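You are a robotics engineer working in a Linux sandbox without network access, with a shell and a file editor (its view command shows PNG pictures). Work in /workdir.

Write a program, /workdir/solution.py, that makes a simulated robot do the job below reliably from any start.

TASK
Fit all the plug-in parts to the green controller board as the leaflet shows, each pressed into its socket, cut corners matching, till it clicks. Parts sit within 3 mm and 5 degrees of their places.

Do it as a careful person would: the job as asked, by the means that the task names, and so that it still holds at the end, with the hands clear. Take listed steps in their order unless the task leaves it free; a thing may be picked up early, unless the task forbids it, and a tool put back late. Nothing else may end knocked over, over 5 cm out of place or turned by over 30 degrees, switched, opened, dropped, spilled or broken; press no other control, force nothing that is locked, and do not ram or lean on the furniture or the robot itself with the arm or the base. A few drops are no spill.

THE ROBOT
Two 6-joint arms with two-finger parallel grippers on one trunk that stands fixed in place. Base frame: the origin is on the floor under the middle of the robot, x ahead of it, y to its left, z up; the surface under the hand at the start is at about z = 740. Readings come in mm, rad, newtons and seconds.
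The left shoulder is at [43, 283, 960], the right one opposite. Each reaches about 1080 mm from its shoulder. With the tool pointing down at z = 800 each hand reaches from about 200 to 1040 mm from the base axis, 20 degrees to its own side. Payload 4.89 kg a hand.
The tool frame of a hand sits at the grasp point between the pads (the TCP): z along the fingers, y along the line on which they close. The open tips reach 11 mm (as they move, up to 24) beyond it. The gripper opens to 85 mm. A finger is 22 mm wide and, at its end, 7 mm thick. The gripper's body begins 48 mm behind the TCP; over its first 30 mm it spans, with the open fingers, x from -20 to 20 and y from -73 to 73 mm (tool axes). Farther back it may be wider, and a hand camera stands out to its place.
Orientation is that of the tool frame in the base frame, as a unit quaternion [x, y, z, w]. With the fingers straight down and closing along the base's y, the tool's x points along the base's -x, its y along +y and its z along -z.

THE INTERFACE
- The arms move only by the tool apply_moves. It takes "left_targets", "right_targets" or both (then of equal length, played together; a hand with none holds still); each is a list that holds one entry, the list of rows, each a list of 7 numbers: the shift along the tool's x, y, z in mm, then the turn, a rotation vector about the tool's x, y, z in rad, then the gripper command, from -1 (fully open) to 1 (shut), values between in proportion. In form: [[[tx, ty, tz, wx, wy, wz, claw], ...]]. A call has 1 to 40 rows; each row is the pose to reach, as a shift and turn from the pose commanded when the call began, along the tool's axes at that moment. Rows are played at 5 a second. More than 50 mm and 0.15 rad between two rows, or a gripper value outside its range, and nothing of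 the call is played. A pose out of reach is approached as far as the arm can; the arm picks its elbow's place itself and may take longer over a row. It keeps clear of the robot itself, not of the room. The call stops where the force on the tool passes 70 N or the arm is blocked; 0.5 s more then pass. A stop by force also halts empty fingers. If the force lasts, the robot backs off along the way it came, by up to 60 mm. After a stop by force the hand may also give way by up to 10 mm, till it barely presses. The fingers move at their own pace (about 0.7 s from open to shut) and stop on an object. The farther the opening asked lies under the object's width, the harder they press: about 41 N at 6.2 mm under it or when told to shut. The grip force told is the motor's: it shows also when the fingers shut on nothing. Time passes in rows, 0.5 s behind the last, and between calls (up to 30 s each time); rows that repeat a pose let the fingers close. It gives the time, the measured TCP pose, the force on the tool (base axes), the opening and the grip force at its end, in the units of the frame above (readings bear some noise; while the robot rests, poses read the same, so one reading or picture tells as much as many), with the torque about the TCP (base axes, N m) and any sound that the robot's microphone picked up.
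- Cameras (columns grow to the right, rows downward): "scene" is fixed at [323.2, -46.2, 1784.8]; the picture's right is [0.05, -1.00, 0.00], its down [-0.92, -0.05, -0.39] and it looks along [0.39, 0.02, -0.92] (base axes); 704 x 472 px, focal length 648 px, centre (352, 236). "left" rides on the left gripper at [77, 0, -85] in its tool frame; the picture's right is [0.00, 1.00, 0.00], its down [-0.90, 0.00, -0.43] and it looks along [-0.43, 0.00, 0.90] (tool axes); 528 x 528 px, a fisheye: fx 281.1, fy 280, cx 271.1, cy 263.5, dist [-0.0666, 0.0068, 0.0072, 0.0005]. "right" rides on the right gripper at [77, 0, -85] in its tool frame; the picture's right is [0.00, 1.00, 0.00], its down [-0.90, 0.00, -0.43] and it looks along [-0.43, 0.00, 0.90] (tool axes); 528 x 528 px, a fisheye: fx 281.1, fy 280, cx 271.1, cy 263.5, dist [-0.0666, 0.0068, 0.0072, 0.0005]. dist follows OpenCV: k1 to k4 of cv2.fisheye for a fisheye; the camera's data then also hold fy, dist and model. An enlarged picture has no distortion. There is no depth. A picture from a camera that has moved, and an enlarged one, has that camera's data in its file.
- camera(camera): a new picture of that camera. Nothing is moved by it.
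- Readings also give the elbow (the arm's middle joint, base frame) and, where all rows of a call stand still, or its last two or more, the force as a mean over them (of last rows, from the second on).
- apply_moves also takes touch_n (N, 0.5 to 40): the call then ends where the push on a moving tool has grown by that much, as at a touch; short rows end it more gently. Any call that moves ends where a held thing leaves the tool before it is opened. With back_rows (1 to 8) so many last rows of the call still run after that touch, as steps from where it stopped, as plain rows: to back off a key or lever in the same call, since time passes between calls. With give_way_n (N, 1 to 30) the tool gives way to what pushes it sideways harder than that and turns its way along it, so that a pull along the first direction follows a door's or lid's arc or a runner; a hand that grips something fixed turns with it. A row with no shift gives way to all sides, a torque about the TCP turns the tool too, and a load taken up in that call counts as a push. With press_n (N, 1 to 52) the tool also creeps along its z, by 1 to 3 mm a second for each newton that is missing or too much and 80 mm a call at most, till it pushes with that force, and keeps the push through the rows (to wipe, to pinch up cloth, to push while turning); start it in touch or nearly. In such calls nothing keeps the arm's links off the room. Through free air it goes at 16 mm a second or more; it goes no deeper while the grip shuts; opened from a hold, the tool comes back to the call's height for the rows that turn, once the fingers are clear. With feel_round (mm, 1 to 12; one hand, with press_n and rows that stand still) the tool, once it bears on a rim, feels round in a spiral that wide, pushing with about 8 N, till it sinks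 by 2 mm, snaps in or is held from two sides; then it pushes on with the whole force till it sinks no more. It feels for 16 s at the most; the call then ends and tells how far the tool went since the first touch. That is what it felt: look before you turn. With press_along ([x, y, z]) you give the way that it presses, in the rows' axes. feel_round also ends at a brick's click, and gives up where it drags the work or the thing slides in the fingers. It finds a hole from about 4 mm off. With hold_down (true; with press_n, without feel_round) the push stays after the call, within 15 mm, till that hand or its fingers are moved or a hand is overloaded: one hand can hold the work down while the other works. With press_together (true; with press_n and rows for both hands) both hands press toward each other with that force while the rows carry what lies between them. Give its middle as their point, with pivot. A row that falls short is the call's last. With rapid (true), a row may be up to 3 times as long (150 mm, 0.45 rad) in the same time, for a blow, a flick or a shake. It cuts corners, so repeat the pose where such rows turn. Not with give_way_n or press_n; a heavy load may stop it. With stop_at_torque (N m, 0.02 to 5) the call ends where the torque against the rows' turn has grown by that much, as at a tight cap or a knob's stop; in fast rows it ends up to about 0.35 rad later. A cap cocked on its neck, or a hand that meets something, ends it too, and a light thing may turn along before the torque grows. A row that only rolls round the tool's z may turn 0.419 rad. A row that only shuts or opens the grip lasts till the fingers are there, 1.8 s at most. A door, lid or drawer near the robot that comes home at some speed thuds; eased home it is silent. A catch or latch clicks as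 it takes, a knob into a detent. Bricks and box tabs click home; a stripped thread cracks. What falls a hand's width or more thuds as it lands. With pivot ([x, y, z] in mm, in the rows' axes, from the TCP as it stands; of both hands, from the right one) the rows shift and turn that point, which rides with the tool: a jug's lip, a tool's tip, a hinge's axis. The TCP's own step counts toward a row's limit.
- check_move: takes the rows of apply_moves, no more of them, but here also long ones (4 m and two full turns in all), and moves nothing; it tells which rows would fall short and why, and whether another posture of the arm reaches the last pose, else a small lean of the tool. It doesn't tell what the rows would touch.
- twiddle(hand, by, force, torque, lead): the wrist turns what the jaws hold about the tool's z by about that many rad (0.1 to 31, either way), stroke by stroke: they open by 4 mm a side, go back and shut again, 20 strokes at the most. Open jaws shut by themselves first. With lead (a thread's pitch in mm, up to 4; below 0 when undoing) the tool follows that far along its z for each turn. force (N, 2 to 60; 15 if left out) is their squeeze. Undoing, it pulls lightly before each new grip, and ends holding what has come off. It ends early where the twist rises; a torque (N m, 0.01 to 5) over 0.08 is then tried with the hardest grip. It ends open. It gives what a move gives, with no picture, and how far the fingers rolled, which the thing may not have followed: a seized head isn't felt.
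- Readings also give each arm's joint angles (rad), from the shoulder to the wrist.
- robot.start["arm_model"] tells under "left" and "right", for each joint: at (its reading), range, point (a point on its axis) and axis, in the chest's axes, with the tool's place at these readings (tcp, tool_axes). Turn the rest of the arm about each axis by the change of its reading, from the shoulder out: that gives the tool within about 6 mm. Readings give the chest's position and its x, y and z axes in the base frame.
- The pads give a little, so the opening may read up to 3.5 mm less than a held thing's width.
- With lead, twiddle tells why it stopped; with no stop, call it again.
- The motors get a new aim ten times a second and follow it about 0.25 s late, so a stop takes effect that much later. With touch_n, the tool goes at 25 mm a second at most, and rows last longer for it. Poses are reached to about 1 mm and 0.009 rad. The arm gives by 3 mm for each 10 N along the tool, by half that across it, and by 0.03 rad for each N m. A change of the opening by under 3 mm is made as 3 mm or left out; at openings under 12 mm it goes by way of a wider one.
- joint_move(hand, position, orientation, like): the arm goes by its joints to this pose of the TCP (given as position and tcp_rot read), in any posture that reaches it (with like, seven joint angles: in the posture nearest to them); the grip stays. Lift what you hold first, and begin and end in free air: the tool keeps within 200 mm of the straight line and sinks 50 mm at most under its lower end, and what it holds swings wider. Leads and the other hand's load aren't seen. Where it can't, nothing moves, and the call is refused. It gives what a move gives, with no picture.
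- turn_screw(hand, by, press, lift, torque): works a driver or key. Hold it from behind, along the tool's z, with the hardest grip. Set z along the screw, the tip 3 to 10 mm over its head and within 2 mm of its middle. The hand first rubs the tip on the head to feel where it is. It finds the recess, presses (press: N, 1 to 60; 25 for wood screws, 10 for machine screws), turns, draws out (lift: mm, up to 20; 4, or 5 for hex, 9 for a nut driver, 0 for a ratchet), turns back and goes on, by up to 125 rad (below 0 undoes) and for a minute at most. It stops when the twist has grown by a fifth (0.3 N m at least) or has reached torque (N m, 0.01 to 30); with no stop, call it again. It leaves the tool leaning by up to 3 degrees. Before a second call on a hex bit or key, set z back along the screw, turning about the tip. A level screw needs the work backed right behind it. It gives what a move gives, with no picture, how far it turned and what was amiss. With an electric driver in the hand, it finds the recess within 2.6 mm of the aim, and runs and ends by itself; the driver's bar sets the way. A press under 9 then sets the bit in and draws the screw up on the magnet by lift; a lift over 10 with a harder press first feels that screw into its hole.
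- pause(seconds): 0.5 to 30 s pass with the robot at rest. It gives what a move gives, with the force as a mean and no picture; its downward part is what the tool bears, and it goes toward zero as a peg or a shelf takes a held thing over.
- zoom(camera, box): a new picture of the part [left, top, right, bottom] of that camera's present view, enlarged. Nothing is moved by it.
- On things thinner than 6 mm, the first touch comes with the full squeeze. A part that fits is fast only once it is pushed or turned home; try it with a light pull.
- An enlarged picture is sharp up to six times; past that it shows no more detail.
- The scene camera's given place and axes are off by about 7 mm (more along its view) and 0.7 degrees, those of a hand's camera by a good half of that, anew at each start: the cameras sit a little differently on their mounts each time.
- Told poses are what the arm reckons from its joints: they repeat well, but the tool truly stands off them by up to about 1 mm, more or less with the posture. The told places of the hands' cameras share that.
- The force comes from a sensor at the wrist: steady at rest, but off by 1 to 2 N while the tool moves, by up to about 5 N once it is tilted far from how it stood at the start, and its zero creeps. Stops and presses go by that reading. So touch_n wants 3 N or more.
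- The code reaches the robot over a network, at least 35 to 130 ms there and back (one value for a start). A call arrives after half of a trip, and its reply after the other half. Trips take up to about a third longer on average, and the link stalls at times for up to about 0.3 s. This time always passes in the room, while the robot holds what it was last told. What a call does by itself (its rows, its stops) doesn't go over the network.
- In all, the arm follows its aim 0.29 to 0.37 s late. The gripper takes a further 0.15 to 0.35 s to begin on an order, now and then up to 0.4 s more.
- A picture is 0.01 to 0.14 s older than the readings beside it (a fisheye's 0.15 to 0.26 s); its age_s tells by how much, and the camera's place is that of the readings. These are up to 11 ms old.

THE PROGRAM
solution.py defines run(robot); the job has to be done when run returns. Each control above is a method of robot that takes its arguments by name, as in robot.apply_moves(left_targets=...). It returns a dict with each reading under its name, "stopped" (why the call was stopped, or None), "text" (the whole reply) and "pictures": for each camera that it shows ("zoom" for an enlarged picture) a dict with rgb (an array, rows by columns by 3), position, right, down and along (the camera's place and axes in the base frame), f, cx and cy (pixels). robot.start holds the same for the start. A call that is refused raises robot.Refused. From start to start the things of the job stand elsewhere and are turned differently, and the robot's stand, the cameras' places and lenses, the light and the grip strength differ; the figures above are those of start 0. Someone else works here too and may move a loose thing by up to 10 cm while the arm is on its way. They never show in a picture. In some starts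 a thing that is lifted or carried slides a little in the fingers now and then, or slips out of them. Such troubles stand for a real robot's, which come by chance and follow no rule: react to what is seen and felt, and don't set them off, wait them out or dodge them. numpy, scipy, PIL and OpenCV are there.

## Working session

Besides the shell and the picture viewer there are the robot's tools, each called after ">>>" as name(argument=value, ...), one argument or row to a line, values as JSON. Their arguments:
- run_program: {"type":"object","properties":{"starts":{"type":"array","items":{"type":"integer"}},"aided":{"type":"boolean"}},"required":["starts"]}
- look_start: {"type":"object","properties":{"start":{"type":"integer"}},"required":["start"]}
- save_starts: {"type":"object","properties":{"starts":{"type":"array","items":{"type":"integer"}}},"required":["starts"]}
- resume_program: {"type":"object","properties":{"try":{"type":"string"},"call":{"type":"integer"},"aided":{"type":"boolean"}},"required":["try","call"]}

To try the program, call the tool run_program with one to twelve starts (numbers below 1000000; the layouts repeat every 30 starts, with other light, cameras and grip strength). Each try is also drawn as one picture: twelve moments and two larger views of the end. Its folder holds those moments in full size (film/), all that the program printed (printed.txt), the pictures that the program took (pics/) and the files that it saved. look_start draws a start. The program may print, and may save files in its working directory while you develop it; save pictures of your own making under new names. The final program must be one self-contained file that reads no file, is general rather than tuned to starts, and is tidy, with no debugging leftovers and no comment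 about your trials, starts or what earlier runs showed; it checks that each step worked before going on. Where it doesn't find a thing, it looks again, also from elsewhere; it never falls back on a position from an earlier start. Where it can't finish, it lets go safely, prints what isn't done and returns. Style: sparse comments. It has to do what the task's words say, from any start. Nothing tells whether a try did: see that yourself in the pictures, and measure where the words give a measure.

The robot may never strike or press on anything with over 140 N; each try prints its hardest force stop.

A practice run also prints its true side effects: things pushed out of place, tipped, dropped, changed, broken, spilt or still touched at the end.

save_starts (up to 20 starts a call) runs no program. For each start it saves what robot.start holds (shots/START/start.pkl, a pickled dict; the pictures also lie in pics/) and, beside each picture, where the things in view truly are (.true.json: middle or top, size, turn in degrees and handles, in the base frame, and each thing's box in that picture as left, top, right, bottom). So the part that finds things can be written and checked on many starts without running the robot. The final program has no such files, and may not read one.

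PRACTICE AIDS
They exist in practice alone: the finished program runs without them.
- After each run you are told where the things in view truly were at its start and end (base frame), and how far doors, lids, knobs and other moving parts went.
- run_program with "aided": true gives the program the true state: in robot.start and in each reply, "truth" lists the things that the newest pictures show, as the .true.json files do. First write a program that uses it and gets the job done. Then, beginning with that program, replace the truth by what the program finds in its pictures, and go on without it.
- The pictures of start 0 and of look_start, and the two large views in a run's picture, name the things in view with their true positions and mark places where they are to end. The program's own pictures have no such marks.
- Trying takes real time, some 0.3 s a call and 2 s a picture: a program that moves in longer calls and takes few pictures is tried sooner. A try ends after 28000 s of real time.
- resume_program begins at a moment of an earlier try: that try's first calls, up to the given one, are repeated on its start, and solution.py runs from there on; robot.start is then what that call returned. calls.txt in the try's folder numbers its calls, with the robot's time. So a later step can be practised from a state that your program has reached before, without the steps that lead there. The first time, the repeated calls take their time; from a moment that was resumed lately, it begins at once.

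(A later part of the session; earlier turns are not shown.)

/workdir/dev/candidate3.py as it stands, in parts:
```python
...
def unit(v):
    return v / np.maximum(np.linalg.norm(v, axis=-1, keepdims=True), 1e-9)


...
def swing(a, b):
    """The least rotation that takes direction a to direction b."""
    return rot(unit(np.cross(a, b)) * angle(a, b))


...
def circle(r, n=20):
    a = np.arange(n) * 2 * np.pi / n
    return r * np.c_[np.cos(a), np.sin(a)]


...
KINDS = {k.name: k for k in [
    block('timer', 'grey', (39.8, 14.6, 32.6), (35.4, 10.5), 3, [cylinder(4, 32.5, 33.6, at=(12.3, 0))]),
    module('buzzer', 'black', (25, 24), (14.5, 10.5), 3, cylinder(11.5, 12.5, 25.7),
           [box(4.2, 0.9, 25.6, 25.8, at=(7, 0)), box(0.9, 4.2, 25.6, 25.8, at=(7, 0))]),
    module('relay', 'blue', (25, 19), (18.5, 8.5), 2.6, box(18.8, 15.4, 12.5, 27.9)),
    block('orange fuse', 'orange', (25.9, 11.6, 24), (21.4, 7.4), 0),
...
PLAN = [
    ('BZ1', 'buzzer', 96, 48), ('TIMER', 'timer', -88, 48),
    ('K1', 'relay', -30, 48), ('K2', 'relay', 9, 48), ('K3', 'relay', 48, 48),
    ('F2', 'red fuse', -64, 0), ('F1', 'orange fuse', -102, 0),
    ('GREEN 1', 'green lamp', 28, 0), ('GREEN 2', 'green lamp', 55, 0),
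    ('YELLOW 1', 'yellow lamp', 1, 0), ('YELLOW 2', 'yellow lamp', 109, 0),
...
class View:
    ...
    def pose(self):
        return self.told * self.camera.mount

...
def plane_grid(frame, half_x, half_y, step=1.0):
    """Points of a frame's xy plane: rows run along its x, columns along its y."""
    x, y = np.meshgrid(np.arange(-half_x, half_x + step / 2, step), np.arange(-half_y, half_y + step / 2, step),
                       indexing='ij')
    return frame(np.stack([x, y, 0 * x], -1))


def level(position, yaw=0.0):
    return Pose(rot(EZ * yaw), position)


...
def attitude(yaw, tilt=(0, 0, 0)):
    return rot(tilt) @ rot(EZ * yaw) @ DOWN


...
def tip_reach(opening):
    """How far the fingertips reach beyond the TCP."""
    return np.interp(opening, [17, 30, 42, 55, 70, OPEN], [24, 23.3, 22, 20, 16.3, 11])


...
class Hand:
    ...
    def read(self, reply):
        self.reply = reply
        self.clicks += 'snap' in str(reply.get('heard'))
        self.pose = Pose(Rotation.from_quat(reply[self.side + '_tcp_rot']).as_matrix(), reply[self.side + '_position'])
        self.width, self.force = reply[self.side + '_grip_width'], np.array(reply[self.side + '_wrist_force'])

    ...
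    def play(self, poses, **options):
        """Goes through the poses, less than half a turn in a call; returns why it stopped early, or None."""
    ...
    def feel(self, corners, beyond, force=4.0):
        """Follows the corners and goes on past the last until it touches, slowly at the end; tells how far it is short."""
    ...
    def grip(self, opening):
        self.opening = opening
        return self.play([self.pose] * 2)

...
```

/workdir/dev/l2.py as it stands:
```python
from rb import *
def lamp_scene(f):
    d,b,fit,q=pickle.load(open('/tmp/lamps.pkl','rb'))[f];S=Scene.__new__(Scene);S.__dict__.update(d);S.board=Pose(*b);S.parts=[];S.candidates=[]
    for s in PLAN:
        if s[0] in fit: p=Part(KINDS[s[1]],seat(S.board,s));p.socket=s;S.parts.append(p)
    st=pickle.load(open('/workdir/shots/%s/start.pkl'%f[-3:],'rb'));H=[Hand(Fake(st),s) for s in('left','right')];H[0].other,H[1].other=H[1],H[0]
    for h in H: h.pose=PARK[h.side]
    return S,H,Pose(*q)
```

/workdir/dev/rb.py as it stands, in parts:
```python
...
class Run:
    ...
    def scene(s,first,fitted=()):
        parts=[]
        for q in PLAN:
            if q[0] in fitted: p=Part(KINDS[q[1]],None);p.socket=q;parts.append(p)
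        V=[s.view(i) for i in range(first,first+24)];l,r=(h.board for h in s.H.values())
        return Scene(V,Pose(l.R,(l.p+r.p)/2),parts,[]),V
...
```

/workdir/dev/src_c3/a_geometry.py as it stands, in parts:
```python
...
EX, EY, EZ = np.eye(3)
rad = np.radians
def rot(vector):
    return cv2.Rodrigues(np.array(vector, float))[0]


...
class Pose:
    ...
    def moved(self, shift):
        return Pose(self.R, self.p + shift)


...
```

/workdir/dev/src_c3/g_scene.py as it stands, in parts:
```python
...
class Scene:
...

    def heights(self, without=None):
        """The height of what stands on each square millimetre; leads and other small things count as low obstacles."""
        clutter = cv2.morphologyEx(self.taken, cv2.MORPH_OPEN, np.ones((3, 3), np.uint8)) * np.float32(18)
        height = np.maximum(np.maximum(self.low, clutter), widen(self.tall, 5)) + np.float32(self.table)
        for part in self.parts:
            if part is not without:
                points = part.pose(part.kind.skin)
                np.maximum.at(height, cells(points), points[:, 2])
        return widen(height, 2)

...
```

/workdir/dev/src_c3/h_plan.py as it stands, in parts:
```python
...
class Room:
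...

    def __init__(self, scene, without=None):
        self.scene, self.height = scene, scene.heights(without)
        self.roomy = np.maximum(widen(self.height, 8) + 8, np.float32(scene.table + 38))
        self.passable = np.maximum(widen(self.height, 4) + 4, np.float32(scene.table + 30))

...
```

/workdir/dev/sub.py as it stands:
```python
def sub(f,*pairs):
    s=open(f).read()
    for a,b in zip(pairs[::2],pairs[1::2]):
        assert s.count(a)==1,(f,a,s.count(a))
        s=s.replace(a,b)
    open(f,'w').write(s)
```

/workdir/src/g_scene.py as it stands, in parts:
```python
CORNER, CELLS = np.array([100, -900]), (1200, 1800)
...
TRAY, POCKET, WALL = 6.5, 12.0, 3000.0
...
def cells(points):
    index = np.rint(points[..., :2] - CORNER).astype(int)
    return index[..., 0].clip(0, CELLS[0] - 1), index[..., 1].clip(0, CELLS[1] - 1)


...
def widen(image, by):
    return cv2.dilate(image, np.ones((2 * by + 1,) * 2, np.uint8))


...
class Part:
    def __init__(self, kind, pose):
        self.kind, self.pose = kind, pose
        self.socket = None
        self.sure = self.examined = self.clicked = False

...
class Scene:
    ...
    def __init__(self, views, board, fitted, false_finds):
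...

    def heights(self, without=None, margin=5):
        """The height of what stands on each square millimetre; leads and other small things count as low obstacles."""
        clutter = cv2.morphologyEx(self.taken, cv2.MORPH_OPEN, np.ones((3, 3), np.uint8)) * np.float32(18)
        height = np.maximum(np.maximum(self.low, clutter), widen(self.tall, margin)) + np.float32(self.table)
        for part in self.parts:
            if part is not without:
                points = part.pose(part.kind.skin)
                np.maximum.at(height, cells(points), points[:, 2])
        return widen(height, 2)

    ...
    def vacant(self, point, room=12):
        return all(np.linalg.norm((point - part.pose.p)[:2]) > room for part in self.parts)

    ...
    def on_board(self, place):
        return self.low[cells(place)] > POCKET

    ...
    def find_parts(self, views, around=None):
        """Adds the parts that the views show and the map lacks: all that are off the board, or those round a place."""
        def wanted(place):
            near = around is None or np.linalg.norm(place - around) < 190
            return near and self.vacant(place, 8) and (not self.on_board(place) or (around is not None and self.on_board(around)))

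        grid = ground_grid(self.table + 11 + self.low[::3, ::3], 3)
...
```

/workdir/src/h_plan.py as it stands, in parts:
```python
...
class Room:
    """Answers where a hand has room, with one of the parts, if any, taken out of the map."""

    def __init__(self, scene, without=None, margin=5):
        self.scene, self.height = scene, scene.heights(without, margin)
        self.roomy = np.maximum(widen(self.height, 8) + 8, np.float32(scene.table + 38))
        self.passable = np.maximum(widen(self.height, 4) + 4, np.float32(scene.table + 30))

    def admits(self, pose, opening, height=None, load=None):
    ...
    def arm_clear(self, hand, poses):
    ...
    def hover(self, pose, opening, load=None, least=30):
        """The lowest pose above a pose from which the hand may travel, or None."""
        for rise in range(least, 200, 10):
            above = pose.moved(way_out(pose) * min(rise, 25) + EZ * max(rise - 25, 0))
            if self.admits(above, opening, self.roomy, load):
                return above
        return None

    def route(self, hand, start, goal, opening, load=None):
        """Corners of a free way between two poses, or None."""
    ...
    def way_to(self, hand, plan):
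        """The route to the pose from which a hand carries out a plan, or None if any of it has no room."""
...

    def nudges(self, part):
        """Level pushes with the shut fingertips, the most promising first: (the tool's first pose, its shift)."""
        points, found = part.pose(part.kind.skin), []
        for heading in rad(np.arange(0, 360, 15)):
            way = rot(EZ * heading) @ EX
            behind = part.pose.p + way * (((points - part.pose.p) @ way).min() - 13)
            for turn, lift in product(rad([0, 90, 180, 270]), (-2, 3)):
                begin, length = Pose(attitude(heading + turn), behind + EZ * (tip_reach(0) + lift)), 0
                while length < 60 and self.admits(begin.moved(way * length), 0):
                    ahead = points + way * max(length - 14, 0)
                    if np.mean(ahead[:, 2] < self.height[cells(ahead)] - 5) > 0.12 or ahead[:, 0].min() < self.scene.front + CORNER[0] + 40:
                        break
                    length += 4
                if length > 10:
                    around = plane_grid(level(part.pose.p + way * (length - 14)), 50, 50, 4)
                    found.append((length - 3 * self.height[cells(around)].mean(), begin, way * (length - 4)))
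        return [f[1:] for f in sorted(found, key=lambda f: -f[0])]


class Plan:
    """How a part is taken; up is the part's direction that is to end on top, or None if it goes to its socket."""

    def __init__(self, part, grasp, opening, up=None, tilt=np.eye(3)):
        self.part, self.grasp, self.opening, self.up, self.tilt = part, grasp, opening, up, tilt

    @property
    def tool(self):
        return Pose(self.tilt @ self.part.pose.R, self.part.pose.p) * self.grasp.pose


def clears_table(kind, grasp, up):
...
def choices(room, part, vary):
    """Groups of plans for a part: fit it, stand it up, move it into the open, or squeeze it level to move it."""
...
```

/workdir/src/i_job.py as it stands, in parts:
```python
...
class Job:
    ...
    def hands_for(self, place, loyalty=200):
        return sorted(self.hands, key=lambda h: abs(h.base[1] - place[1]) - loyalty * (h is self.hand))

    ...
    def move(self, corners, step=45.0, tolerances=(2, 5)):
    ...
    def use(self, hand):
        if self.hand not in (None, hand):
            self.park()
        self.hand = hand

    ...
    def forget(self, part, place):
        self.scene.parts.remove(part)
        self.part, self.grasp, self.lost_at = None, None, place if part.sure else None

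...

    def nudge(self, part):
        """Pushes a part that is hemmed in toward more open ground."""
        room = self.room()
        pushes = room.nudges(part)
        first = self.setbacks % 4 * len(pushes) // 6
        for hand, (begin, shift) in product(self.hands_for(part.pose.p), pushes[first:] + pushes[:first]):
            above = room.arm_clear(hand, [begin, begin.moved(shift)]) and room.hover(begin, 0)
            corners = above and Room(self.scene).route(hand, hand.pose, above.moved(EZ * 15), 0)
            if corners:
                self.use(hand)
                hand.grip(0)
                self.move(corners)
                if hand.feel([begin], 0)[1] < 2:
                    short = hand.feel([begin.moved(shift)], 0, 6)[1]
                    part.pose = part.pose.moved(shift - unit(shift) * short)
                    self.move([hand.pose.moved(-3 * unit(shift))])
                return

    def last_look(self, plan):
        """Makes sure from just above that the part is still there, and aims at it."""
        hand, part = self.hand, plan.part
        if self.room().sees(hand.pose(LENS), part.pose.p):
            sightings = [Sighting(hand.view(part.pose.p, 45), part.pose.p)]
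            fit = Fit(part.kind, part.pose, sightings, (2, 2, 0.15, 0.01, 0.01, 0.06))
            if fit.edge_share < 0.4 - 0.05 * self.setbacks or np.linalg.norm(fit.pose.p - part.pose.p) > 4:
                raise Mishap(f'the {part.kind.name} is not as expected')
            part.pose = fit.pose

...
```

>>> resume_program(
  try="057_start307",
  call=949,
  aided=true,
)

```text
start 307: the program ran to its end; ended at 1759 s after 73 calls; force stops 0; side effects: none; picture: runs/059_start307/film.png
truly, at the start (base frame, mm): grey timer module middle [848.0, -206.0, 747.0], turned -177.0 degrees; blue relay board middle [648.0, -394.0, 749.0], turned 115.0 degrees; blue relay board middle [465.0, 45.0, 749.0], turned -34.0 degrees; blue relay board middle [394.0, 162.0, 749.0], turned -113.0 degrees; black buzzer board middle [578.0, 296.0, 760.0], turned 60.0 degrees; orange fuse carrier middle [737.0, 393.0, 746.0], turned -95.0 degrees; red fuse carrier middle [474.0, -191.0, 746.0], turned -15.0 degrees; red lamp board middle [518.0, 371.0, 748.0], turned -24.0 degrees; yellow lamp board middle [750.0, -224.0, 748.0], turned -146.0 degrees; green lamp board middle [708.0, 285.0, 755.0], turned -103.0 degrees; green lamp board middle [614.0, -155.0, 749.0], turned 180.0 degrees; red lamp board middle [548.0, -187.0, 749.0], turned 56.0 degrees; yellow lamp board middle [725.0, 198.0, 750.0], turned 111.0 degrees; white coding block middle [683.0, -240.0, 762.0], turned 114.0 degrees; orange terminal block middle [508.0, 274.0, 747.0], turned 157.0 degrees; grey terminal block middle [786.0, -283.0, 747.0], turned -121.0 degrees
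truly, at the end (base frame, mm): grey timer module middle [660.0, 98.0, 778.0], turned -89.0 degrees; blue relay board middle [660.0, -38.0, 775.0], turned -90.0 degrees; blue relay board middle [660.0, 40.0, 775.0], turned -90.0 degrees; blue relay board middle [660.0, 1.0, 775.0], turned -90.0 degrees; black buzzer board middle [660.0, -86.0, 774.0], turned -92.0 degrees; orange fuse carrier middle [612.0, 112.0, 773.0], turned -91.0 degrees; red fuse carrier middle [612.0, 74.0, 773.0], turned -90.0 degrees; red lamp board middle [503.0, 373.0, 748.0], turned -92.0 degrees; yellow lamp board middle [750.0, -224.0, 748.0], turned -146.0 degrees; green lamp board middle [748.0, 157.0, 748.0], turned -85.0 degrees; green lamp board middle [612.0, -18.0, 777.0], turned -90.0 degrees; red lamp board middle [548.0, -187.0, 749.0], turned 56.0 degrees; yellow lamp board middle [732.0, 176.0, 748.0], turned -49.0 degrees; white coding block middle [683.0, -240.0, 760.0], turned 113.0 degrees; orange terminal block middle [473.0, 307.0, 747.0], turned 156.0 degrees; grey terminal block middle [786.0, -283.0, 747.0], turned -121.0 degrees
[array([727.7, 112.6, 814.5]), array([ 300. , -330.4, 1089.6])]
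green lamp board [801. 160. 748.] 7.0 94 touch (True, np.float64(-0.7979256480184687)) [-0.6  0.9  4.2] drag (False, np.float64(1.3999999999999773)) [ 1.5 -0.3  2.9] moved [-33.  -2.   0.] 7.0 94
green lamp board [768. 158. 748.] 7.0 94 touch (True, np.float64(-1.4958537289382199)) [0.4 0.1 3.2] drag (False, np.float64(0.5999999999999943)) [ 0.1  0.3 -0.4] moved [1. 3. 0.] 6.0 94
green lamp board [769. 161. 748.] 6.0 94 touch (True, np.float64(-0.5934711976319933)) [-0.6  0.9  6.4] drag (False, np.float64(0.39999999999997726)) [1.6 0.5 3.2] moved [-22.  -3.   0.] -83.0 96
yellow lamp board [725. 198. 750.] 111.0 106 touch (True, np.float64(0.10321238219688708)) [-0.3  0.5  4.4] drag (False, np.float64(0.29999999999998295)) [ 0.4 -0.2  0.8] moved [ 1.  3. -1.] 106.0 104
yellow lamp board [726. 201. 749.] 106.0 104 touch (True, np.float64(1.197521399246149)) [-1.7  0.4  6. ] drag (False, np.float64(0.0)) [0.9 0.3 1.4] moved [  6. -25.  -1.] -49.0 94
orange terminal block [508. 274. 747.] 157.0 90 touch (True, np.float64(0.3098596487703674)) [ 0.1 -0.3  3.5] drag (False, np.float64(-0.19999999999998863)) [-0.3 -1.4  3.1] moved [ 0. 33.  0.] 156.0 90
orange terminal block [508. 307. 747.] 156.0 90 touch (True, np.float64(0.5872877985856481)) [-0.5  0.5  6.1] drag (False, np.float64(1.5)) [2.6 0.  8.3] moved [-35.   0.   0.] 156.0 90
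red lamp board [518. 371. 748.] -24.0 94 touch (True, np.float64(-0.3109190774167856)) [-0.5  0.1  5.4] drag (False, np.float64(-0.19999999999998863)) [ 0.7 -0.5  0.4] moved [-1. -1.  0.] -24.0 94
red lamp board [517. 370. 748.] -24.0 94 touch (True, np.float64(-0.40731548034322795)) [-1.2  0.5  8.4] drag (False, np.float64(0.2999999999999545)) [0.6 0.2 0.2] moved [-14.   3.   0.] -92.0 96
```

```bash
cd /workdir; export OMP_NUM_THREADS=1 OPENBLAS_NUM_THREADS=1; PYTHONPATH=dev python3 - <<'E'
from sub import sub
sub('src/g_scene.py','def heights(self, without=None, margin=5):','def heights(self, without=None):','widen(self.tall, margin)) + np','widen(self.tall, 5)) + np')
sub('src/h_plan.py','def __init__(self, scene, without=None, margin=5):\n        self.scene, self.height = scene, scene.heights(without, margin)','def __init__(self, scene, without=None):\n        self.scene, self.height = scene, scene.heights(without)')
s=open('src/h_plan.py').read()
a=s.index('    def nudges(self, part):');b=s.index('class Plan:')
s=s[:a]+'''    def nudges(self, part):
        """Level strokes of the shut fingertips behind a part or on top of it, the most promising first.

        Each is the tool's first pose, its shift, and the part's own shift.
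        """
        points, found = part.pose(part.kind.skin), []

        def overlap(shift):
            return np.mean(points[:, 2] < self.height[cells(points + shift)] - 5)

        for heading in rad(np.arange(0, 360, 15)):
            way = rot(EZ * heading) @ EX
            behind = part.pose.p + way * (((points - part.pose.p) @ way).min() - 13)
            tips = [(behind + EZ * lift, 8) for lift in (-2, 3)]
            tips += [(np.r_[part.pose.p[:2], points[:, 2].max()] + way * ahead, 0) for ahead in (2, 7)]
            for turn, (tip, slack) in product(rad([0, 90, 180, 270]), tips):
                begin, length = Pose(attitude(heading + turn), tip + EZ * tip_reach(0)), 0
                while length < 52 and self.admits(begin.moved(way * length), 0):
                    shift = way * max(length - slack, 0)
                    if overlap(shift) > overlap(0) + 0.1 or (points + shift)[:, 0].min() < self.scene.front + CORNER[0] + 40:
                        break
                    length += 4
                if length - 4 > slack + 4:
                    shift = way * (length - 4 - slack)
                    around = plane_grid(level(part.pose.p + shift), 50, 50, 4)
                    found.append((length + slack - 3 * self.height[cells(around)].mean(), begin, way * (length - 4), shift))
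        return [f[1:] for f in sorted(found, key=lambda f: -f[0])]


'''+s[b:]
open('src/h_plan.py','w').write(s)
E
grep -n "def plane_grid" -A8 src/a_geometry.py
```

```text
(no output)
```

```bash
cd /workdir; export OMP_NUM_THREADS=1 OPENBLAS_NUM_THREADS=1; PYTHONPATH=dev python3 - <<'E'
from sub import sub
s=open('src/h_plan.py').read()
a=s.index('    def nudges(self, part):');b=s.index('class Plan:')
s=s[:a]+'''    def nudges(self, part):
        """Level strokes of the shut fingertips, the most promising first: (first pose, shift, whether on top of the part)."""
        points, found = part.pose(part.kind.skin), []

        def overlap(shift):
            return np.mean(points[:, 2] < self.height[cells(points + shift)] - 5)

        for heading in rad(np.arange(0, 360, 15)):
            way = rot(EZ * heading) @ EX
            behind = part.pose.p + way * (((points - part.pose.p) @ way).min() - 13)
            top = np.r_[part.pose.p[:2], points[:, 2].max()]
            tips = [(behind + EZ * lift, 8) for lift in (-2, 3)] + [(top + way * ahead, 0) for ahead in (2, 7)]
            for turn, (tip, slack) in product(rad([0, 90, 180, 270]), tips):
                begin, length = Pose(attitude(heading + turn), tip + EZ * tip_reach(0)), 0
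                while length < 44 + 2 * slack and self.admits(begin.moved(way * length), 0):
                    shift = way * max(length - slack, 0)
                    if overlap(shift) > overlap(0) + 0.1 or (points + shift)[:, 0].min() < self.scene.front + CORNER[0] + 40:
                        break
                    length += 4
                if length > slack + 8:
                    around = plane_grid(level(part.pose.p + way * (length - slack)), 50, 50, 4)
                    found.append((length - 3 * self.height[cells(around)].mean(), begin, way * (length - 4), slack == 0))
        return [f[1:] for f in sorted(found, key=lambda f: -f[0])]


'''+s[b:]
open('src/h_plan.py','w').write(s)
s=open('src/i_job.py').read()
a=s.index('    def nudge(self, part):');b=s.index('    def last_look')
s=s[:a]+'''    def nudge(self, part):
        """Pushes or drags a part that is hemmed in toward more open ground; it has to be found again afterwards."""
        room = self.room()
        strokes = room.nudges(part)
        first = self.setbacks % 4 * len(strokes) // 8
        for hand, (begin, shift, on_top) in product(self.hands_for(part.pose.p), strokes[first:] + strokes[:first]):
            above = room.arm_clear(hand, [begin, begin.moved(shift)]) and room.hover(begin, 0)
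            corners = above and Room(self.scene).route(hand, hand.pose, above.moved(EZ * 15), 0)
            if corners:
                self.use(hand)
                hand.grip(0)
                self.move(corners)
                self.forget(part, part.pose.p + shift / 2)
                touched, short = hand.feel([begin], 5 * on_top)
                if short < 2.5:
                    if touched and on_top:
                        hand.play([hand.pose.moved(-2 * EZ)] * 2)
                    hand.feel([hand.pose.moved(shift)], 0, 10 if on_top else 6)
                    self.move([hand.pose.moved(3 * (EZ if on_top else -unit(shift)))])
                return

'''+s[b:]
open('src/i_job.py','w').write(s)
sub('src/g_scene.py','''        def wanted(place):
            near = around is None or np.linalg.norm(place - around) < 190
            return near and self.vacant(place, 8) and (not self.on_board(place) or (around is not None and self.on_board(around)))
''','''        by_board = around is not None and widen(self.low, 50)[cells(around)] > POCKET

        def wanted(place):
            near = around is None or np.linalg.norm(place - around) < 190
            return near and self.vacant(place, 8) and (by_board or not self.on_board(place))
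''')
E
cd dev; cat > t38.py <<'E'
from l2 import *
S,H,q=lamp_scene('057_start313');g=np.random.default_rng(int(sys.argv[1]));res=[]
for name in ['timer','buzzer','relay','red fuse','red lamp','red lamp','red lamp','coding block','orange terminal','grey terminal','green terminal']*int(sys.argv[2]):
    k=KINDS[name];up=k.rests[g.integers(4)];R=swing(up,EZ)
    yaw=g.uniform(0,2*np.pi) if g.random()<.5 else g.integers(4)*np.pi/2+g.normal(0,.1)
    R=rot(EZ*yaw)@R;y=g.uniform(-150,150);foot=np.argmax(S.tall[:,cells(np.array([0,y]))[1]]>0)+100+1
    P=k.corners@R.T;z=-P[:,2].min();x=(foot+(P[:,2]+z)/1.9-P[:,0]).min()-g.uniform(0,2)
    p=Part(k,Pose(R,[x,y,S.table+z]));S.parts.append(p)
    room=Room(S,p);r=any(room.way_to(h,q) is not None for G in choices(room,p,0) for q in G[:15] for h in H)
    if not r:
        t=time.time();N=room.nudges(p)
        print(name,'top',R[:,2],'gap %.0f'%(foot-x),len(N),[(N[j*len(N)//8][1].round()[:2],N[j*len(N)//8][2]) for j in range(4) if N],'%.1f'%(time.time()-t),flush=True)
    S.parts.remove(p)
E
(timeout 550 python3 t38.py 1 3 > /tmp/a1.txt &  timeout 550 python3 t38.py 2 3 > /tmp/a2.txt; wait); cat /tmp/a1.txt /tmp/a2.txt | sed 's/array//g'
```

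```text
red fuse top [0.57 0.82 0.  ] gap 18 6 [(([-39., -10.]), True), (([-39., -10.]), True), (([-39., -10.]), True), (([-32.,   0.]), True)] 0.1
red lamp top [-0.13  0.99 -0.06] gap 11 0 [] 0.0
red lamp top [-0.11 -0.99 -0.1 ] gap 10 0 [] 0.0
red lamp top [ 0.08 -1.   -0.06] gap 9 0 [] 0.0
red lamp top [ 0.07 -0.99 -0.1 ] gap 8 0 [] 0.0
coding block top [-0.93  0.36  0.  ] gap 12 1 [(([-40.,   0.]), True), (([-40.,   0.]), True), (([-40.,   0.]), True), (([-40.,   0.]), True)] 0.0
red lamp top [ 0.21 -0.97 -0.1 ] gap 8 0 [] 0.0
coding block top [ 0.74 -0.67  0.  ] gap 16 3 [(([-40.,   0.]), True), (([-40.,   0.]), True), (([-40.,   0.]), True), (([-39., -10.]), True)] 0.0
red lamp top [-0.2   0.97 -0.1 ] gap 9 1 [(([-20.,   0.]), True), (([-20.,   0.]), True), (([-20.,   0.]), True), (([-20.,   0.]), True)] 0.1
red lamp top [ 0.66  0.75 -0.06] gap 12 3 [(([-19.,  -5.]), True), (([-19.,  -5.]), True), (([-19.,  -5.]), True), (([-16.,   0.]), True)] 0.0
orange terminal top [0.63 0.78 0.  ] gap 15 3 [(([-40.,   0.]), True), (([-40.,   0.]), True), (([-40.,   0.]), True), (([-39., -10.]), True)] 0.0
buzzer top [-0.94  0.33 -0.04] gap 10 3 [(([-39., -10.]), True), (([-39., -10.]), True), (([-39., -10.]), True), (([-40.,   0.]), True)] 0.1
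red lamp top [ 0.37  0.92 -0.1 ] gap 8 0 [] 0.0
red lamp top [ 0.89 -0.44 -0.1 ] gap 12 2 [(([-40.,   0.]), True), (([-40.,   0.]), True), (([-40.,   0.]), True), (([-40.,   0.]), True)] 0.0
green terminal top [-0.32  0.95  0.  ] gap 9 3 [(([-40.,   0.]), True), (([-40.,   0.]), True), (([-40.,   0.]), True), (([-39., -10.]), True)] 0.0
red lamp top [ 0.74 -0.67 -0.1 ] gap 12 3 [(([-39., -10.]), True), (([-39., -10.]), True), (([-39., -10.]), True), (([-40.,   0.]), True)] 0.0
```

```bash
cd /workdir; export OMP_NUM_THREADS=1 OPENBLAS_NUM_THREADS=1; sed -i 's/for ahead in (2, 7)\]/for ahead in (3, 9.5)]/' src/h_plan.py; cd dev; (timeout 550 python3 t38.py 1 3 > /tmp/a1.txt &  timeout 550 python3 t38.py 2 3 > /tmp/a2.txt; wait); cat /tmp/a1.txt /tmp/a2.txt | sed 's/array//g'
```

```text
red fuse top [0.57 0.82 0.  ] gap 18 9 [(([-39., -10.]), True), (([-39., -10.]), True), (([-35., -20.]), True), (([-28.,   0.]), True)] 0.1
red lamp top [-0.13  0.99 -0.06] gap 11 3 [(([-40.,   0.]), True), (([-40.,   0.]), True), (([-40.,   0.]), True), (([-39., -10.]), True)] 0.0
red lamp top [-0.11 -0.99 -0.1 ] gap 10 2 [(([-40.,   0.]), True), (([-40.,   0.]), True), (([-40.,   0.]), True), (([-40.,   0.]), True)] 0.0
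red lamp top [ 0.08 -1.   -0.06] gap 9 1 [(([-40.,   0.]), True), (([-40.,   0.]), True), (([-40.,   0.]), True), (([-40.,   0.]), True)] 0.0
red lamp top [ 0.07 -0.99 -0.1 ] gap 8 3 [(([-39., -10.]), True), (([-39., -10.]), True), (([-39., -10.]), True), (([-40.,   0.]), True)] 0.0
coding block top [-0.93  0.36  0.  ] gap 12 3 [(([-39., -10.]), True), (([-39., -10.]), True), (([-39., -10.]), True), (([-40.,   0.]), True)] 0.0
red lamp top [ 0.21 -0.97 -0.1 ] gap 8 1 [(([-28.,   0.]), True), (([-28.,   0.]), True), (([-28.,   0.]), True), (([-28.,   0.]), True)] 0.0
coding block top [ 0.74 -0.67  0.  ] gap 16 5 [(([-40.,   0.]), True), (([-40.,   0.]), True), (([-40.,   0.]), True), (([-40.,   0.]), True)] 0.0
red lamp top [-0.2   0.97 -0.1 ] gap 9 3 [(([-16.,   0.]), True), (([-16.,   0.]), True), (([-16.,   0.]), True), (([-15.,  -4.]), True)] 0.1
red lamp top [ 0.66  0.75 -0.06] gap 12 3 [(([-15.,  -4.]), True), (([-15.,  -4.]), True), (([-15.,  -4.]), True), (([-12.,   0.]), True)] 0.0
orange terminal top [0.63 0.78 0.  ] gap 15 3 [(([-40.,   0.]), True), (([-40.,   0.]), True), (([-40.,   0.]), True), (([-39., -10.]), True)] 0.0
buzzer top [-0.94  0.33 -0.04] gap 10 5 [(([-39., -10.]), True), (([-39., -10.]), True), (([-40.,   0.]), True), (([-40.,   0.]), True)] 0.0
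red lamp top [ 0.37  0.92 -0.1 ] gap 8 1 [(([-40.,   0.]), True), (([-40.,   0.]), True), (([-40.,   0.]), True), (([-40.,   0.]), True)] 0.0
red lamp top [ 0.89 -0.44 -0.1 ] gap 12 3 [(([-40.,   0.]), True), (([-40.,   0.]), True), (([-40.,   0.]), True), (([-39.,  10.]), True)] 0.0
green terminal top [-0.32  0.95  0.  ] gap 9 3 [(([-40.,   0.]), True), (([-40.,   0.]), True), (([-40.,   0.]), True), (([-39., -10.]), True)] 0.0
red lamp top [ 0.74 -0.67 -0.1 ] gap 12 3 [(([-39., -10.]), True), (([-39., -10.]), True), (([-39., -10.]), True), (([-40.,   0.]), True)] 0.0
```

```bash
cd /workdir; export OMP_NUM_THREADS=1 OPENBLAS_NUM_THREADS=1; PYTHONPATH=dev python3 - <<'E'
from sub import sub
sub('src/h_plan.py','top = np.r_[part.pose.p[:2], points[:, 2].max()]','top = np.r_[part.pose.p[:2], points[:, 2].max() + 3]')
sub('src/i_job.py','hand.feel([begin], 5 * on_top)','hand.feel([begin], 8 * on_top)')
E
cd dev; cat > t39.py <<'E'
from l2 import *
S,H,q=lamp_scene(sys.argv[1]);g=np.random.default_rng(5);t0=time.time();n=0;bad=[];nud=[];ok=[]
base=np.maximum(S.low,S.tall)
for p in S.parts: P=p.pose(p.kind.skin);np.maximum.at(base,cells(P),(P[:,2]-S.table).astype('f'))
base=np.maximum(base,cv2.morphologyEx(S.taken,cv2.MORPH_OPEN,np.ones((3,3),np.uint8))*np.float32(5))
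names=[s[1] for s in PLAN]
while time.time()-t0<500:
    k=KINDS[names[g.integers(18)]];R=swing(k.rests[g.integers(4)],EZ)
    R=rot(EZ*(g.uniform(0,2*np.pi) if g.random()<.5 else g.integers(4)*np.pi/2+g.normal(0,.1)))@R
    P=k.skin@R.T;c=np.array([g.uniform(380,900),g.uniform(-520,560),-P[:,2].min()])
    hit=lambda c:(base[cells(P+c)]>P[:,2]+c[2]+.5).any()
    if hit(c): continue
    w=rot(EZ*g.uniform(0,7))@EX
    for j in range(60):
        if hit(c+w): break
        c=c+w
    else: continue
    p=Part(k,Pose(R,c+EZ*S.table));S.parts.append(p);n+=1
    room=Room(S,p);r=any(room.way_to(h,q) is not None for G in choices(room,p,0) for q in G[:15] for h in H)
    if r: ok.append(c)
    else:
        N=room.nudges(p);good=False
        for h,(b,s,_) in product(H,N):
            ab=room.arm_clear(h,[b,b.moved(s)]) and room.hover(b,0)
            if ab and Room(S).route(h,h.pose,ab.moved(EZ*15),0): good=True;break
        (nud if good else bad).append(c)
        if not good: print(k.name,c.round(),R[:,2],len(N),flush=True)
    S.parts.remove(p)
print(n,len(nud),len(bad))
h=(S.heights()-S.table)[200:1000,250:1650];im=cv2.applyColorMap((np.sqrt(h.clip(0,200)/200)*255).astype('uint8'),cv2.COLORMAP_JET)
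for L,col in(ok,(0,255,0)),(nud,(255,255,255)),(bad,(255,0,255)):
    for q in L: cv2.circle(im,(int(q[1]+900-250),int(q[0]-300)),7,col,-1)
cv2.imwrite('/workdir/pics/mc_%s.png'%sys.argv[1][-3:],im[::-1,::-1])
E
(timeout 570 python3 t39.py 057_start313 > /tmp/a1.txt &  timeout 570 python3 t39.py 057_start307 > /tmp/a2.txt; wait); cat /tmp/a1.txt /tmp/a2.txt
```

```text
red lamp [ 851. -229.    8.] [ 1.   -0.02 -0.06] 0
buzzer [880. 218.  12.] [ 0.2   0.98 -0.08] 0
grey terminal [865. 214.  15.] [ 0.02 -1.    0.  ] 0
green lamp [ 680. -570.    8.] [-0.06  1.   -0.06] 0
green lamp [844. 533.   8.] [ 0.02 -1.   -0.06] 0
red lamp [921. 528.   8.] [-0.68 -0.72 -0.1 ] 0
orange terminal [833. 212.   8.] [-0.83  0.55  0.  ] 0
relay [ 891. -231.   12.] [ 0.98  0.03 -0.2 ] 0
grey terminal [683. 545.  15.] [0.88 0.47 0.  ] 0
red lamp [751. 466.   8.] [ 0.79 -0.61 -0.06] 0
yellow lamp [ 921. -232.    8.] [ 0.95  0.3  -0.1 ] 0
green terminal [856. 216.   7.] [ 0.23 -0.97  0.  ] 0
grey terminal [841. 530.   7.] [0.94 0.34 0.  ] 0
relay [ 882. -231.    9.] [-0.99  0.07 -0.12] 0
orange terminal [ 902. -235.    7.] [-0.11 -0.99  0.  ] 0
green terminal [849. 536.   7.] [-1.   -0.05  0.  ] 0
red lamp [820. 209.   8.] [ 1.    0.04 -0.06] 0
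red lamp [844. 534.   8.] [-0.48 -0.87 -0.1 ] 0
relay [ 901. -237.    9.] [-0.03 -0.99 -0.12] 0
green terminal [812. 479.   7.] [-0.07  1.    0.  ] 0
relay [ 884. -235.   12.] [-0.05  0.98 -0.2 ] 0
coding block [695. 473.   6.] [1.   0.03 0.  ] 0
green lamp [890. 221.   8.] [-0.3  -0.95 -0.1 ] 0
red lamp [692. 469.   8.] [ 0.41  0.91 -0.1 ] 0
green lamp [729. 471.   8.] [-1.    0.06 -0.06] 0
timer [830. 503.   7.] [ 0.74 -0.67  0.  ] 0
green lamp [865. 210.   8.] [-0.99 -0.02 -0.1 ] 0
red lamp [ 818. -230.    8.] [-1.    0.02 -0.06] 0
red lamp [ 852. -236.    8.] [ 0.52 -0.85 -0.06] 0
orange terminal [755. 467.   7.] [-0.52 -0.86  0.  ] 0
coding block [ 882. -228.    6.] [ 0.98 -0.2   0.  ] 0
orange terminal [690. 483.   8.] [-0.12 -0.99  0.  ] 0
relay [ 884. -234.   12.] [ 0.08 -0.98 -0.2 ] 0
grey terminal [890. 530.   7.] [0.1 1.  0. ] 0
red fuse [838. 541.  13.] [1. 0. 0.] 0
green lamp [ 892. -235.    8.] [-0.84 -0.54 -0.06] 0
grey terminal [ 903. -238.    7.] [-0.99  0.1   0.  ] 0
relay [819. 495.  12.] [-0.06  0.98 -0.2 ] 0
green terminal [882. 219.   7.] [ 0.99 -0.15  0.  ] 0
relay [899. 532.  12.] [-0.98 -0.01 -0.2 ] 0
coding block [896. 531.   7.] [0.37 0.93 0.  ] 0
grey terminal [756. 470.  15.] [-0.93 -0.37  0.  ] 0
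relay [863. 219.  12.] [-0.45 -0.87 -0.2 ] 0
red lamp [855. 539.   8.] [-1.   -0.02 -0.06] 0
relay [830. 531.   9.] [ 0.41 -0.9  -0.12] 0
green terminal [886. 218.   7.] [ 0.09 -1.    0.  ] 0
red lamp [820. 495.   8.] [-1.    0.03 -0.06] 0
buzzer [871. 534.  12.] [-0.05 -1.   -0.08] 0
relay [781. 467.  12.] [ 0.78  0.59 -0.2 ] 0
grey terminal [875. 211.  15.] [1.   0.02 0.  ] 0
yellow lamp [ 826. -234.    8.] [-0.81 -0.58 -0.06] 0
relay [ 630. -570.   12.] [-0.08 -0.98 -0.2 ] 0
relay [ 889. -233.    9.] [-0.97 -0.23 -0.12] 0
red fuse [ 857. -229.   13.] [-0.86 -0.51  0.  ] 0
orange fuse [872. 216.  13.] [0.05 1.   0.  ] 0
red fuse [861. 215.  13.] [-0.45 -0.89  0.  ] 0
green terminal [ 889. -232.    7.] [-1.   -0.05  0.  ] 0
relay [747. 462.  12.] [-0.62  0.76 -0.2 ] 0
yellow lamp [682. 500.   8.] [-0.08  1.   -0.06] 0
green terminal [740. 469.  11.] [-0.95  0.33  0.  ] 0
green terminal [817. 493.   7.] [-0.88  0.48  0.  ] 0
red fuse [844. 542.  13.] [-0.99 -0.1   0.  ] 0
coding block [810. 490.   6.] [-0.21 -0.98  0.  ] 0
green terminal [808. 474.   7.] [0.15 0.99 0.  ] 0
green terminal [819. 514.  11.] [-0.09 -1.    0.  ] 0
yellow lamp [803. 475.   8.] [ 0.11  0.99 -0.06] 0
yellow lamp [814. 492.   8.] [ 0.02 -1.   -0.06] 0
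847 67 67
orange terminal [892. 532.   7.] [ 1.   -0.01  0.  ] 0
green lamp [ 680. -570.    8.] [-0.06  1.   -0.06] 0
red lamp [903. 524.   8.] [-0.68 -0.72 -0.1 ] 0
relay [731. 460.   9.] [ 0.78  0.61 -0.12] 0
grey terminal [686. 545.  15.] [0.88 0.47 0.  ] 0
green terminal [688. 546.   7.] [1.   0.08 0.  ] 0
green lamp [759. 467.   8.] [ 0.99 -0.03 -0.1 ] 0
grey terminal [841. 523.   7.] [0.94 0.34 0.  ] 0
buzzer [688. 545.  12.] [ 0.    1.   -0.08] 0
green lamp [854. 272.   8.] [ 1.   -0.06 -0.06] 0
yellow lamp [898. 529.   8.] [-0.99 -0.1  -0.1 ] 0
red fuse [887. 277.   6.] [-0.07 -1.    0.  ] 0
orange terminal [844. 529.   7.] [-0.06 -1.    0.  ] 0
yellow lamp [865. 528.   8.] [-0.12  0.99 -0.06] 0
yellow lamp [860. 527.   8.] [-0.08  0.99 -0.06] 0
grey terminal [879. 277.   7.] [ 0.04 -1.    0.  ] 0
red lamp [850. 528.   8.] [-0.48 -0.87 -0.1 ] 0
orange fuse [894. 279.   6.] [-0.99 -0.13  0.  ] 0
red lamp [829. 518.   8.] [-0.69  0.72 -0.1 ] 0
green lamp [818. 490.   8.] [-0.1  -0.99 -0.06] 0
coding block [695. 469.   6.] [1.   0.03 0.  ] 0
green lamp [723. 468.   8.] [-1.    0.06 -0.06] 0
timer [835. 501.   7.] [ 0.74 -0.67  0.  ] 0
red lamp [831. 526.   8.] [-0.4  -0.91 -0.1 ] 0
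green lamp [ 875. -179.    8.] [-0.79  0.6  -0.1 ] 0
yellow lamp [847. 276.   8.] [ 0.83  0.55 -0.06] 0
red lamp [817. 482.   8.] [-0.17  0.98 -0.1 ] 0
orange terminal [881. 530.   7.] [0.22 0.98 0.  ] 0
relay [ 629. -415.    9.] [ 0.09 -0.99 -0.12] 188
orange terminal [750. 465.   7.] [-0.52 -0.86  0.  ] 0
orange terminal [689. 485.   8.] [-0.12 -0.99  0.  ] 0
relay [ 890. -199.    9.] [ 0.64  0.76 -0.12] 0
green lamp [ 889. -207.    8.] [-0.84 -0.54 -0.06] 0
green lamp [764. 467.   8.] [-0.99  0.1  -0.06] 0
orange fuse [874. 276.  13.] [0.42 0.91 0.  ] 0
relay [823. 495.  12.] [-0.06  0.98 -0.2 ] 0
green lamp [902. 528.   8.] [-1.    0.03 -0.06] 0
green lamp [849. 527.   8.] [ 0.71 -0.7  -0.1 ] 0
buzzer [889. 527.  12.] [ 0.99  0.11 -0.04] 0
buzzer [687. 559.  12.] [ 1.   -0.02 -0.04] 0
buzzer [845. 529.  12.] [-0.99 -0.14 -0.08] 0
orange fuse [882. 530.   6.] [1.   0.01 0.  ] 0
green lamp [688. 504.   8.] [-0.05  1.   -0.06] 0
coding block [890. 530.   7.] [0.37 0.93 0.  ] 0
green terminal [821. 488.  11.] [-1.    0.06  0.  ] 0
red lamp [825. 493.   8.] [-1.    0.03 -0.06] 0
timer [875. 276.  20.] [0.87 0.49 0.  ] 0
yellow lamp [ 816. -169.    8.] [ 0.88 -0.47 -0.1 ] 0
red lamp [ 675. -408.    8.] [-1.   -0.02 -0.06] 124
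relay [690. 526.  12.] [ 0.63  0.75 -0.2 ] 0
relay [ 628. -408.   12.] [ 0.09 -0.98 -0.2 ] 142
relay [775. 462.  12.] [ 0.78  0.59 -0.2 ] 0
green lamp [879. 280.   8.] [ 0.05  0.99 -0.1 ] 0
relay [ 630. -570.   12.] [-0.08 -0.98 -0.2 ] 0
red lamp [863. 535.   8.] [ 0.99 -0.04 -0.1 ] 0
relay [749. 458.  12.] [-0.62  0.76 -0.2 ] 0
green lamp [ 826. -168.    8.] [-0.97 -0.2  -0.1 ] 0
red lamp [809. 473.   8.] [ 0.15  0.99 -0.06] 0
804 62 58
```

View /workdir/pics/mc_313.png

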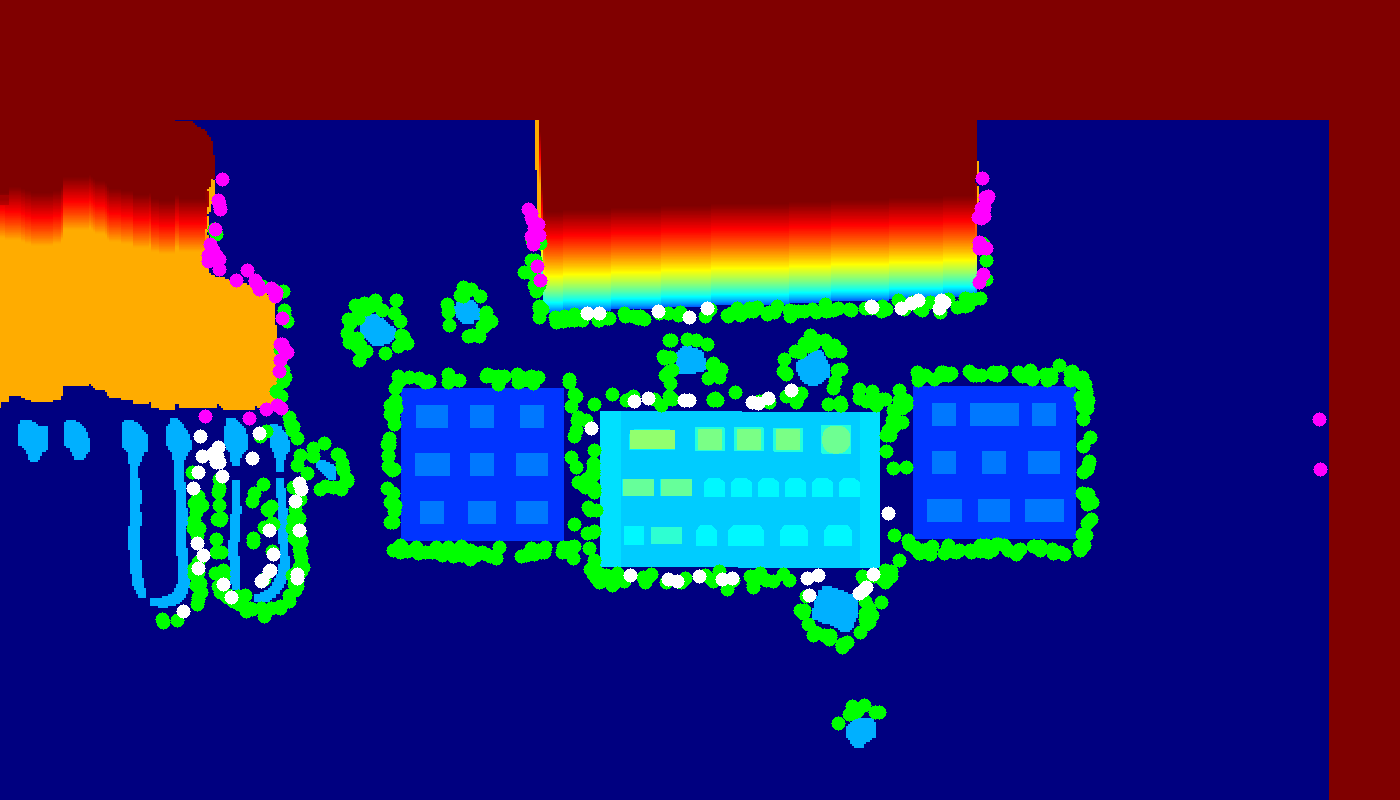

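View /workdir/pics/mc_307.png

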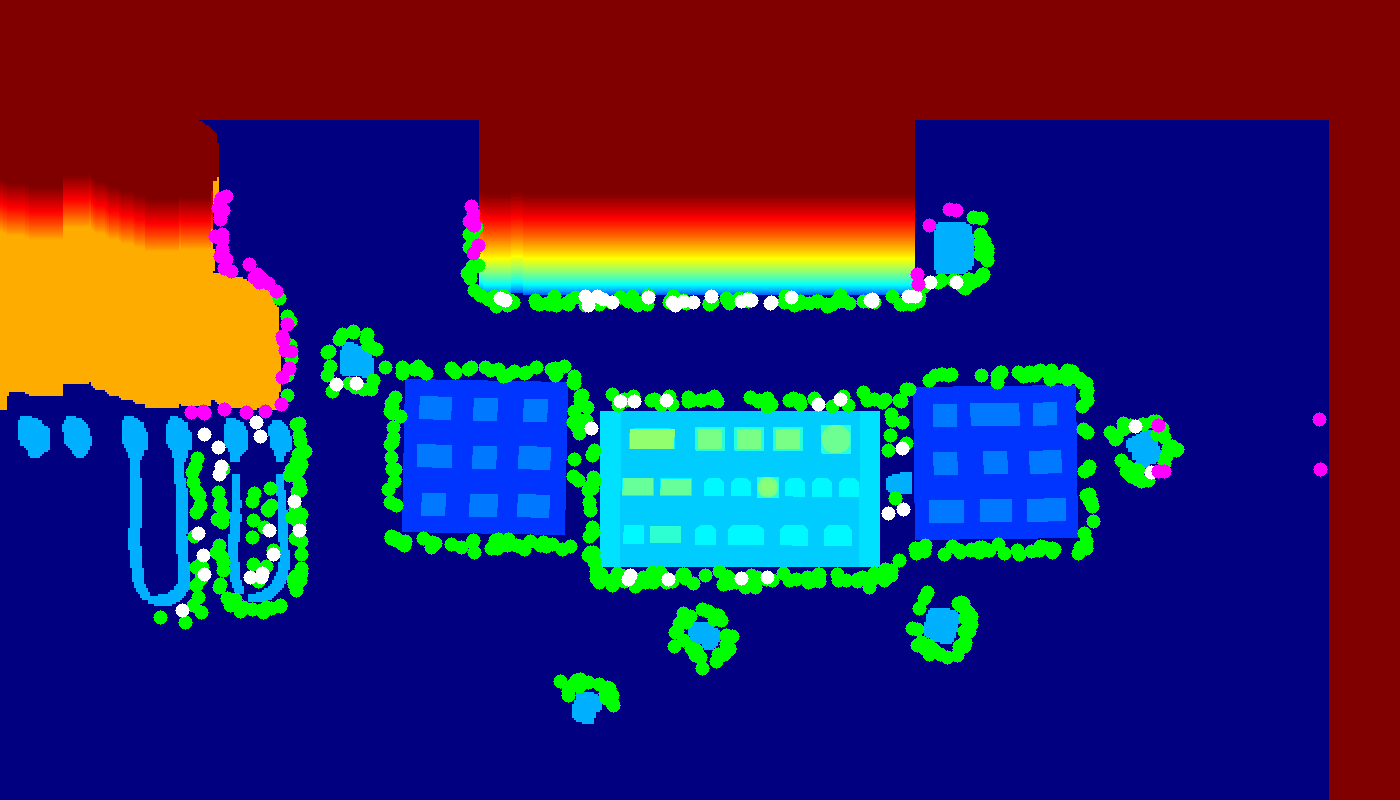

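```bash
cd /workdir/dev; export OMP_NUM_THREADS=1 OPENBLAS_NUM_THREADS=1; cat > t40.py <<'E'
from l2 import *
S,H,q=lamp_scene('057_start307');k=KINDS['relay'];print([h.base for h in H])
R=swing(k.rests[0],EZ);P=k.skin@R.T
for c in (628,-408),(675,-408),(600,-440),(600,-380):
    p=Part(k,Pose(R,[*c,S.table-P[:,2].min()]));S.parts.append(p);room=Room(S,p);N=room.nudges(p);h=H[1]
    r=[]
    for b,s,_ in N:
        a=room.arm_clear(h,[b,b.moved(s)]);ab=a and room.hover(b,0);r.append((a,bool(ab),bool(ab and Room(S).route(h,h.pose,ab.moved(EZ*15),0))))
    print(c,len(N),np.sum(r,0),[(len(G),sum(room.way_to(h,q) is not None for q in G[:15])) for G in choices(room,p,0)]);S.parts.remove(p)
E
python3 t40.py
```

```text
[array([ 60. , 420.1, 960.1]), array([  60. , -419.9,  960.1])]
(628, -408) 128 [0 0 0] [(0, 0), (19, 0), (18, 0)]
(675, -408) 164 [0 0 0] [(0, 0), (26, 0), (20, 0)]
(600, -440) 384 [0 0 0] [(0, 0), (36, 0), (20, 0)]
(600, -380) 352 [172 172 172] [(4, 0), (42, 0), (20, 11)]
```

```bash
cd /workdir/dev; export OMP_NUM_THREADS=1 OPENBLAS_NUM_THREADS=1; cat > t41.py <<'E'
from l2 import *
S,H,q=lamp_scene('057_start313');g=np.random.default_rng(int(sys.argv[1]));t0=time.time();n=0;bad=[];nud=[];ok=[]
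base=np.maximum(S.low,S.tall);S.taken[:,:1300]=0
names=[s[1] for s in PLAN]
while time.time()-t0<280:
    k=KINDS[names[g.integers(18)]];R=swing(k.rests[g.integers(4)] if g.random()<.85 else EZ,EZ)
    R=rot(EZ*g.uniform(0,2*np.pi))@R
    P=k.skin@R.T;c=np.array([g.uniform(300,920),g.uniform(-560,-300) if sys.argv[1]=='1' else g.uniform(-560,620),-P[:,2].min()])
    if (base[cells(P+c)]>P[:,2]+c[2]+.5).any(): continue
    p=Part(k,Pose(R,c+EZ*S.table));S.parts.append(p);n+=1
    room=Room(S,p);r=any(room.way_to(h,q) is not None for G in choices(room,p,0) for h in H for q in G)
    if r: ok.append(c)
    else:
        N=room.nudges(p);good=False;full=Room(S)
        for h,(b,s,_) in product(H,N):
            ab=room.arm_clear(h,[b,b.moved(s)]) and room.hover(b,0)
            if ab and full.route(h,h.pose,ab.moved(EZ*15),0): good=True;break
        (nud if good else bad).append(c)
    S.parts.remove(p)
print(n,len(nud),len(bad),'front',S.front+100,'right',S.right-900)
h=(S.heights()-S.table)[150:900,250:1650];im=cv2.applyColorMap((np.sqrt(h.clip(0,200)/200)*255).astype('uint8'),cv2.COLORMAP_JET)
for L,col in(ok,(0,255,0)),(nud,(255,255,255)),(bad,(255,0,255)):
    for q in L: cv2.circle(im,(int(q[1]+900-250),int(q[0]-250)),7,col,-1)
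cv2.imwrite('/workdir/pics/mc_%s.png'%sys.argv[1],cv2.resize(im[::-1,::-1],None,fx=.7,fy=.7,interpolation=cv2.INTER_AREA))
E
(timeout 570 python3 t41.py 1 > /tmp/a1.txt &  timeout 570 python3 t41.py 2 > /tmp/a2.txt; wait); cat /tmp/a1.txt /tmp/a2.txt; python3 -c "
import cv2,numpy as np;cv2.imwrite('../pics/m.png',np.vstack([cv2.imread('../pics/mc_%d.png'%i) for i in(1,2)]))"
```

```text
119 0 18 front 240 right -586
267 3 19 front 240 right -586
```

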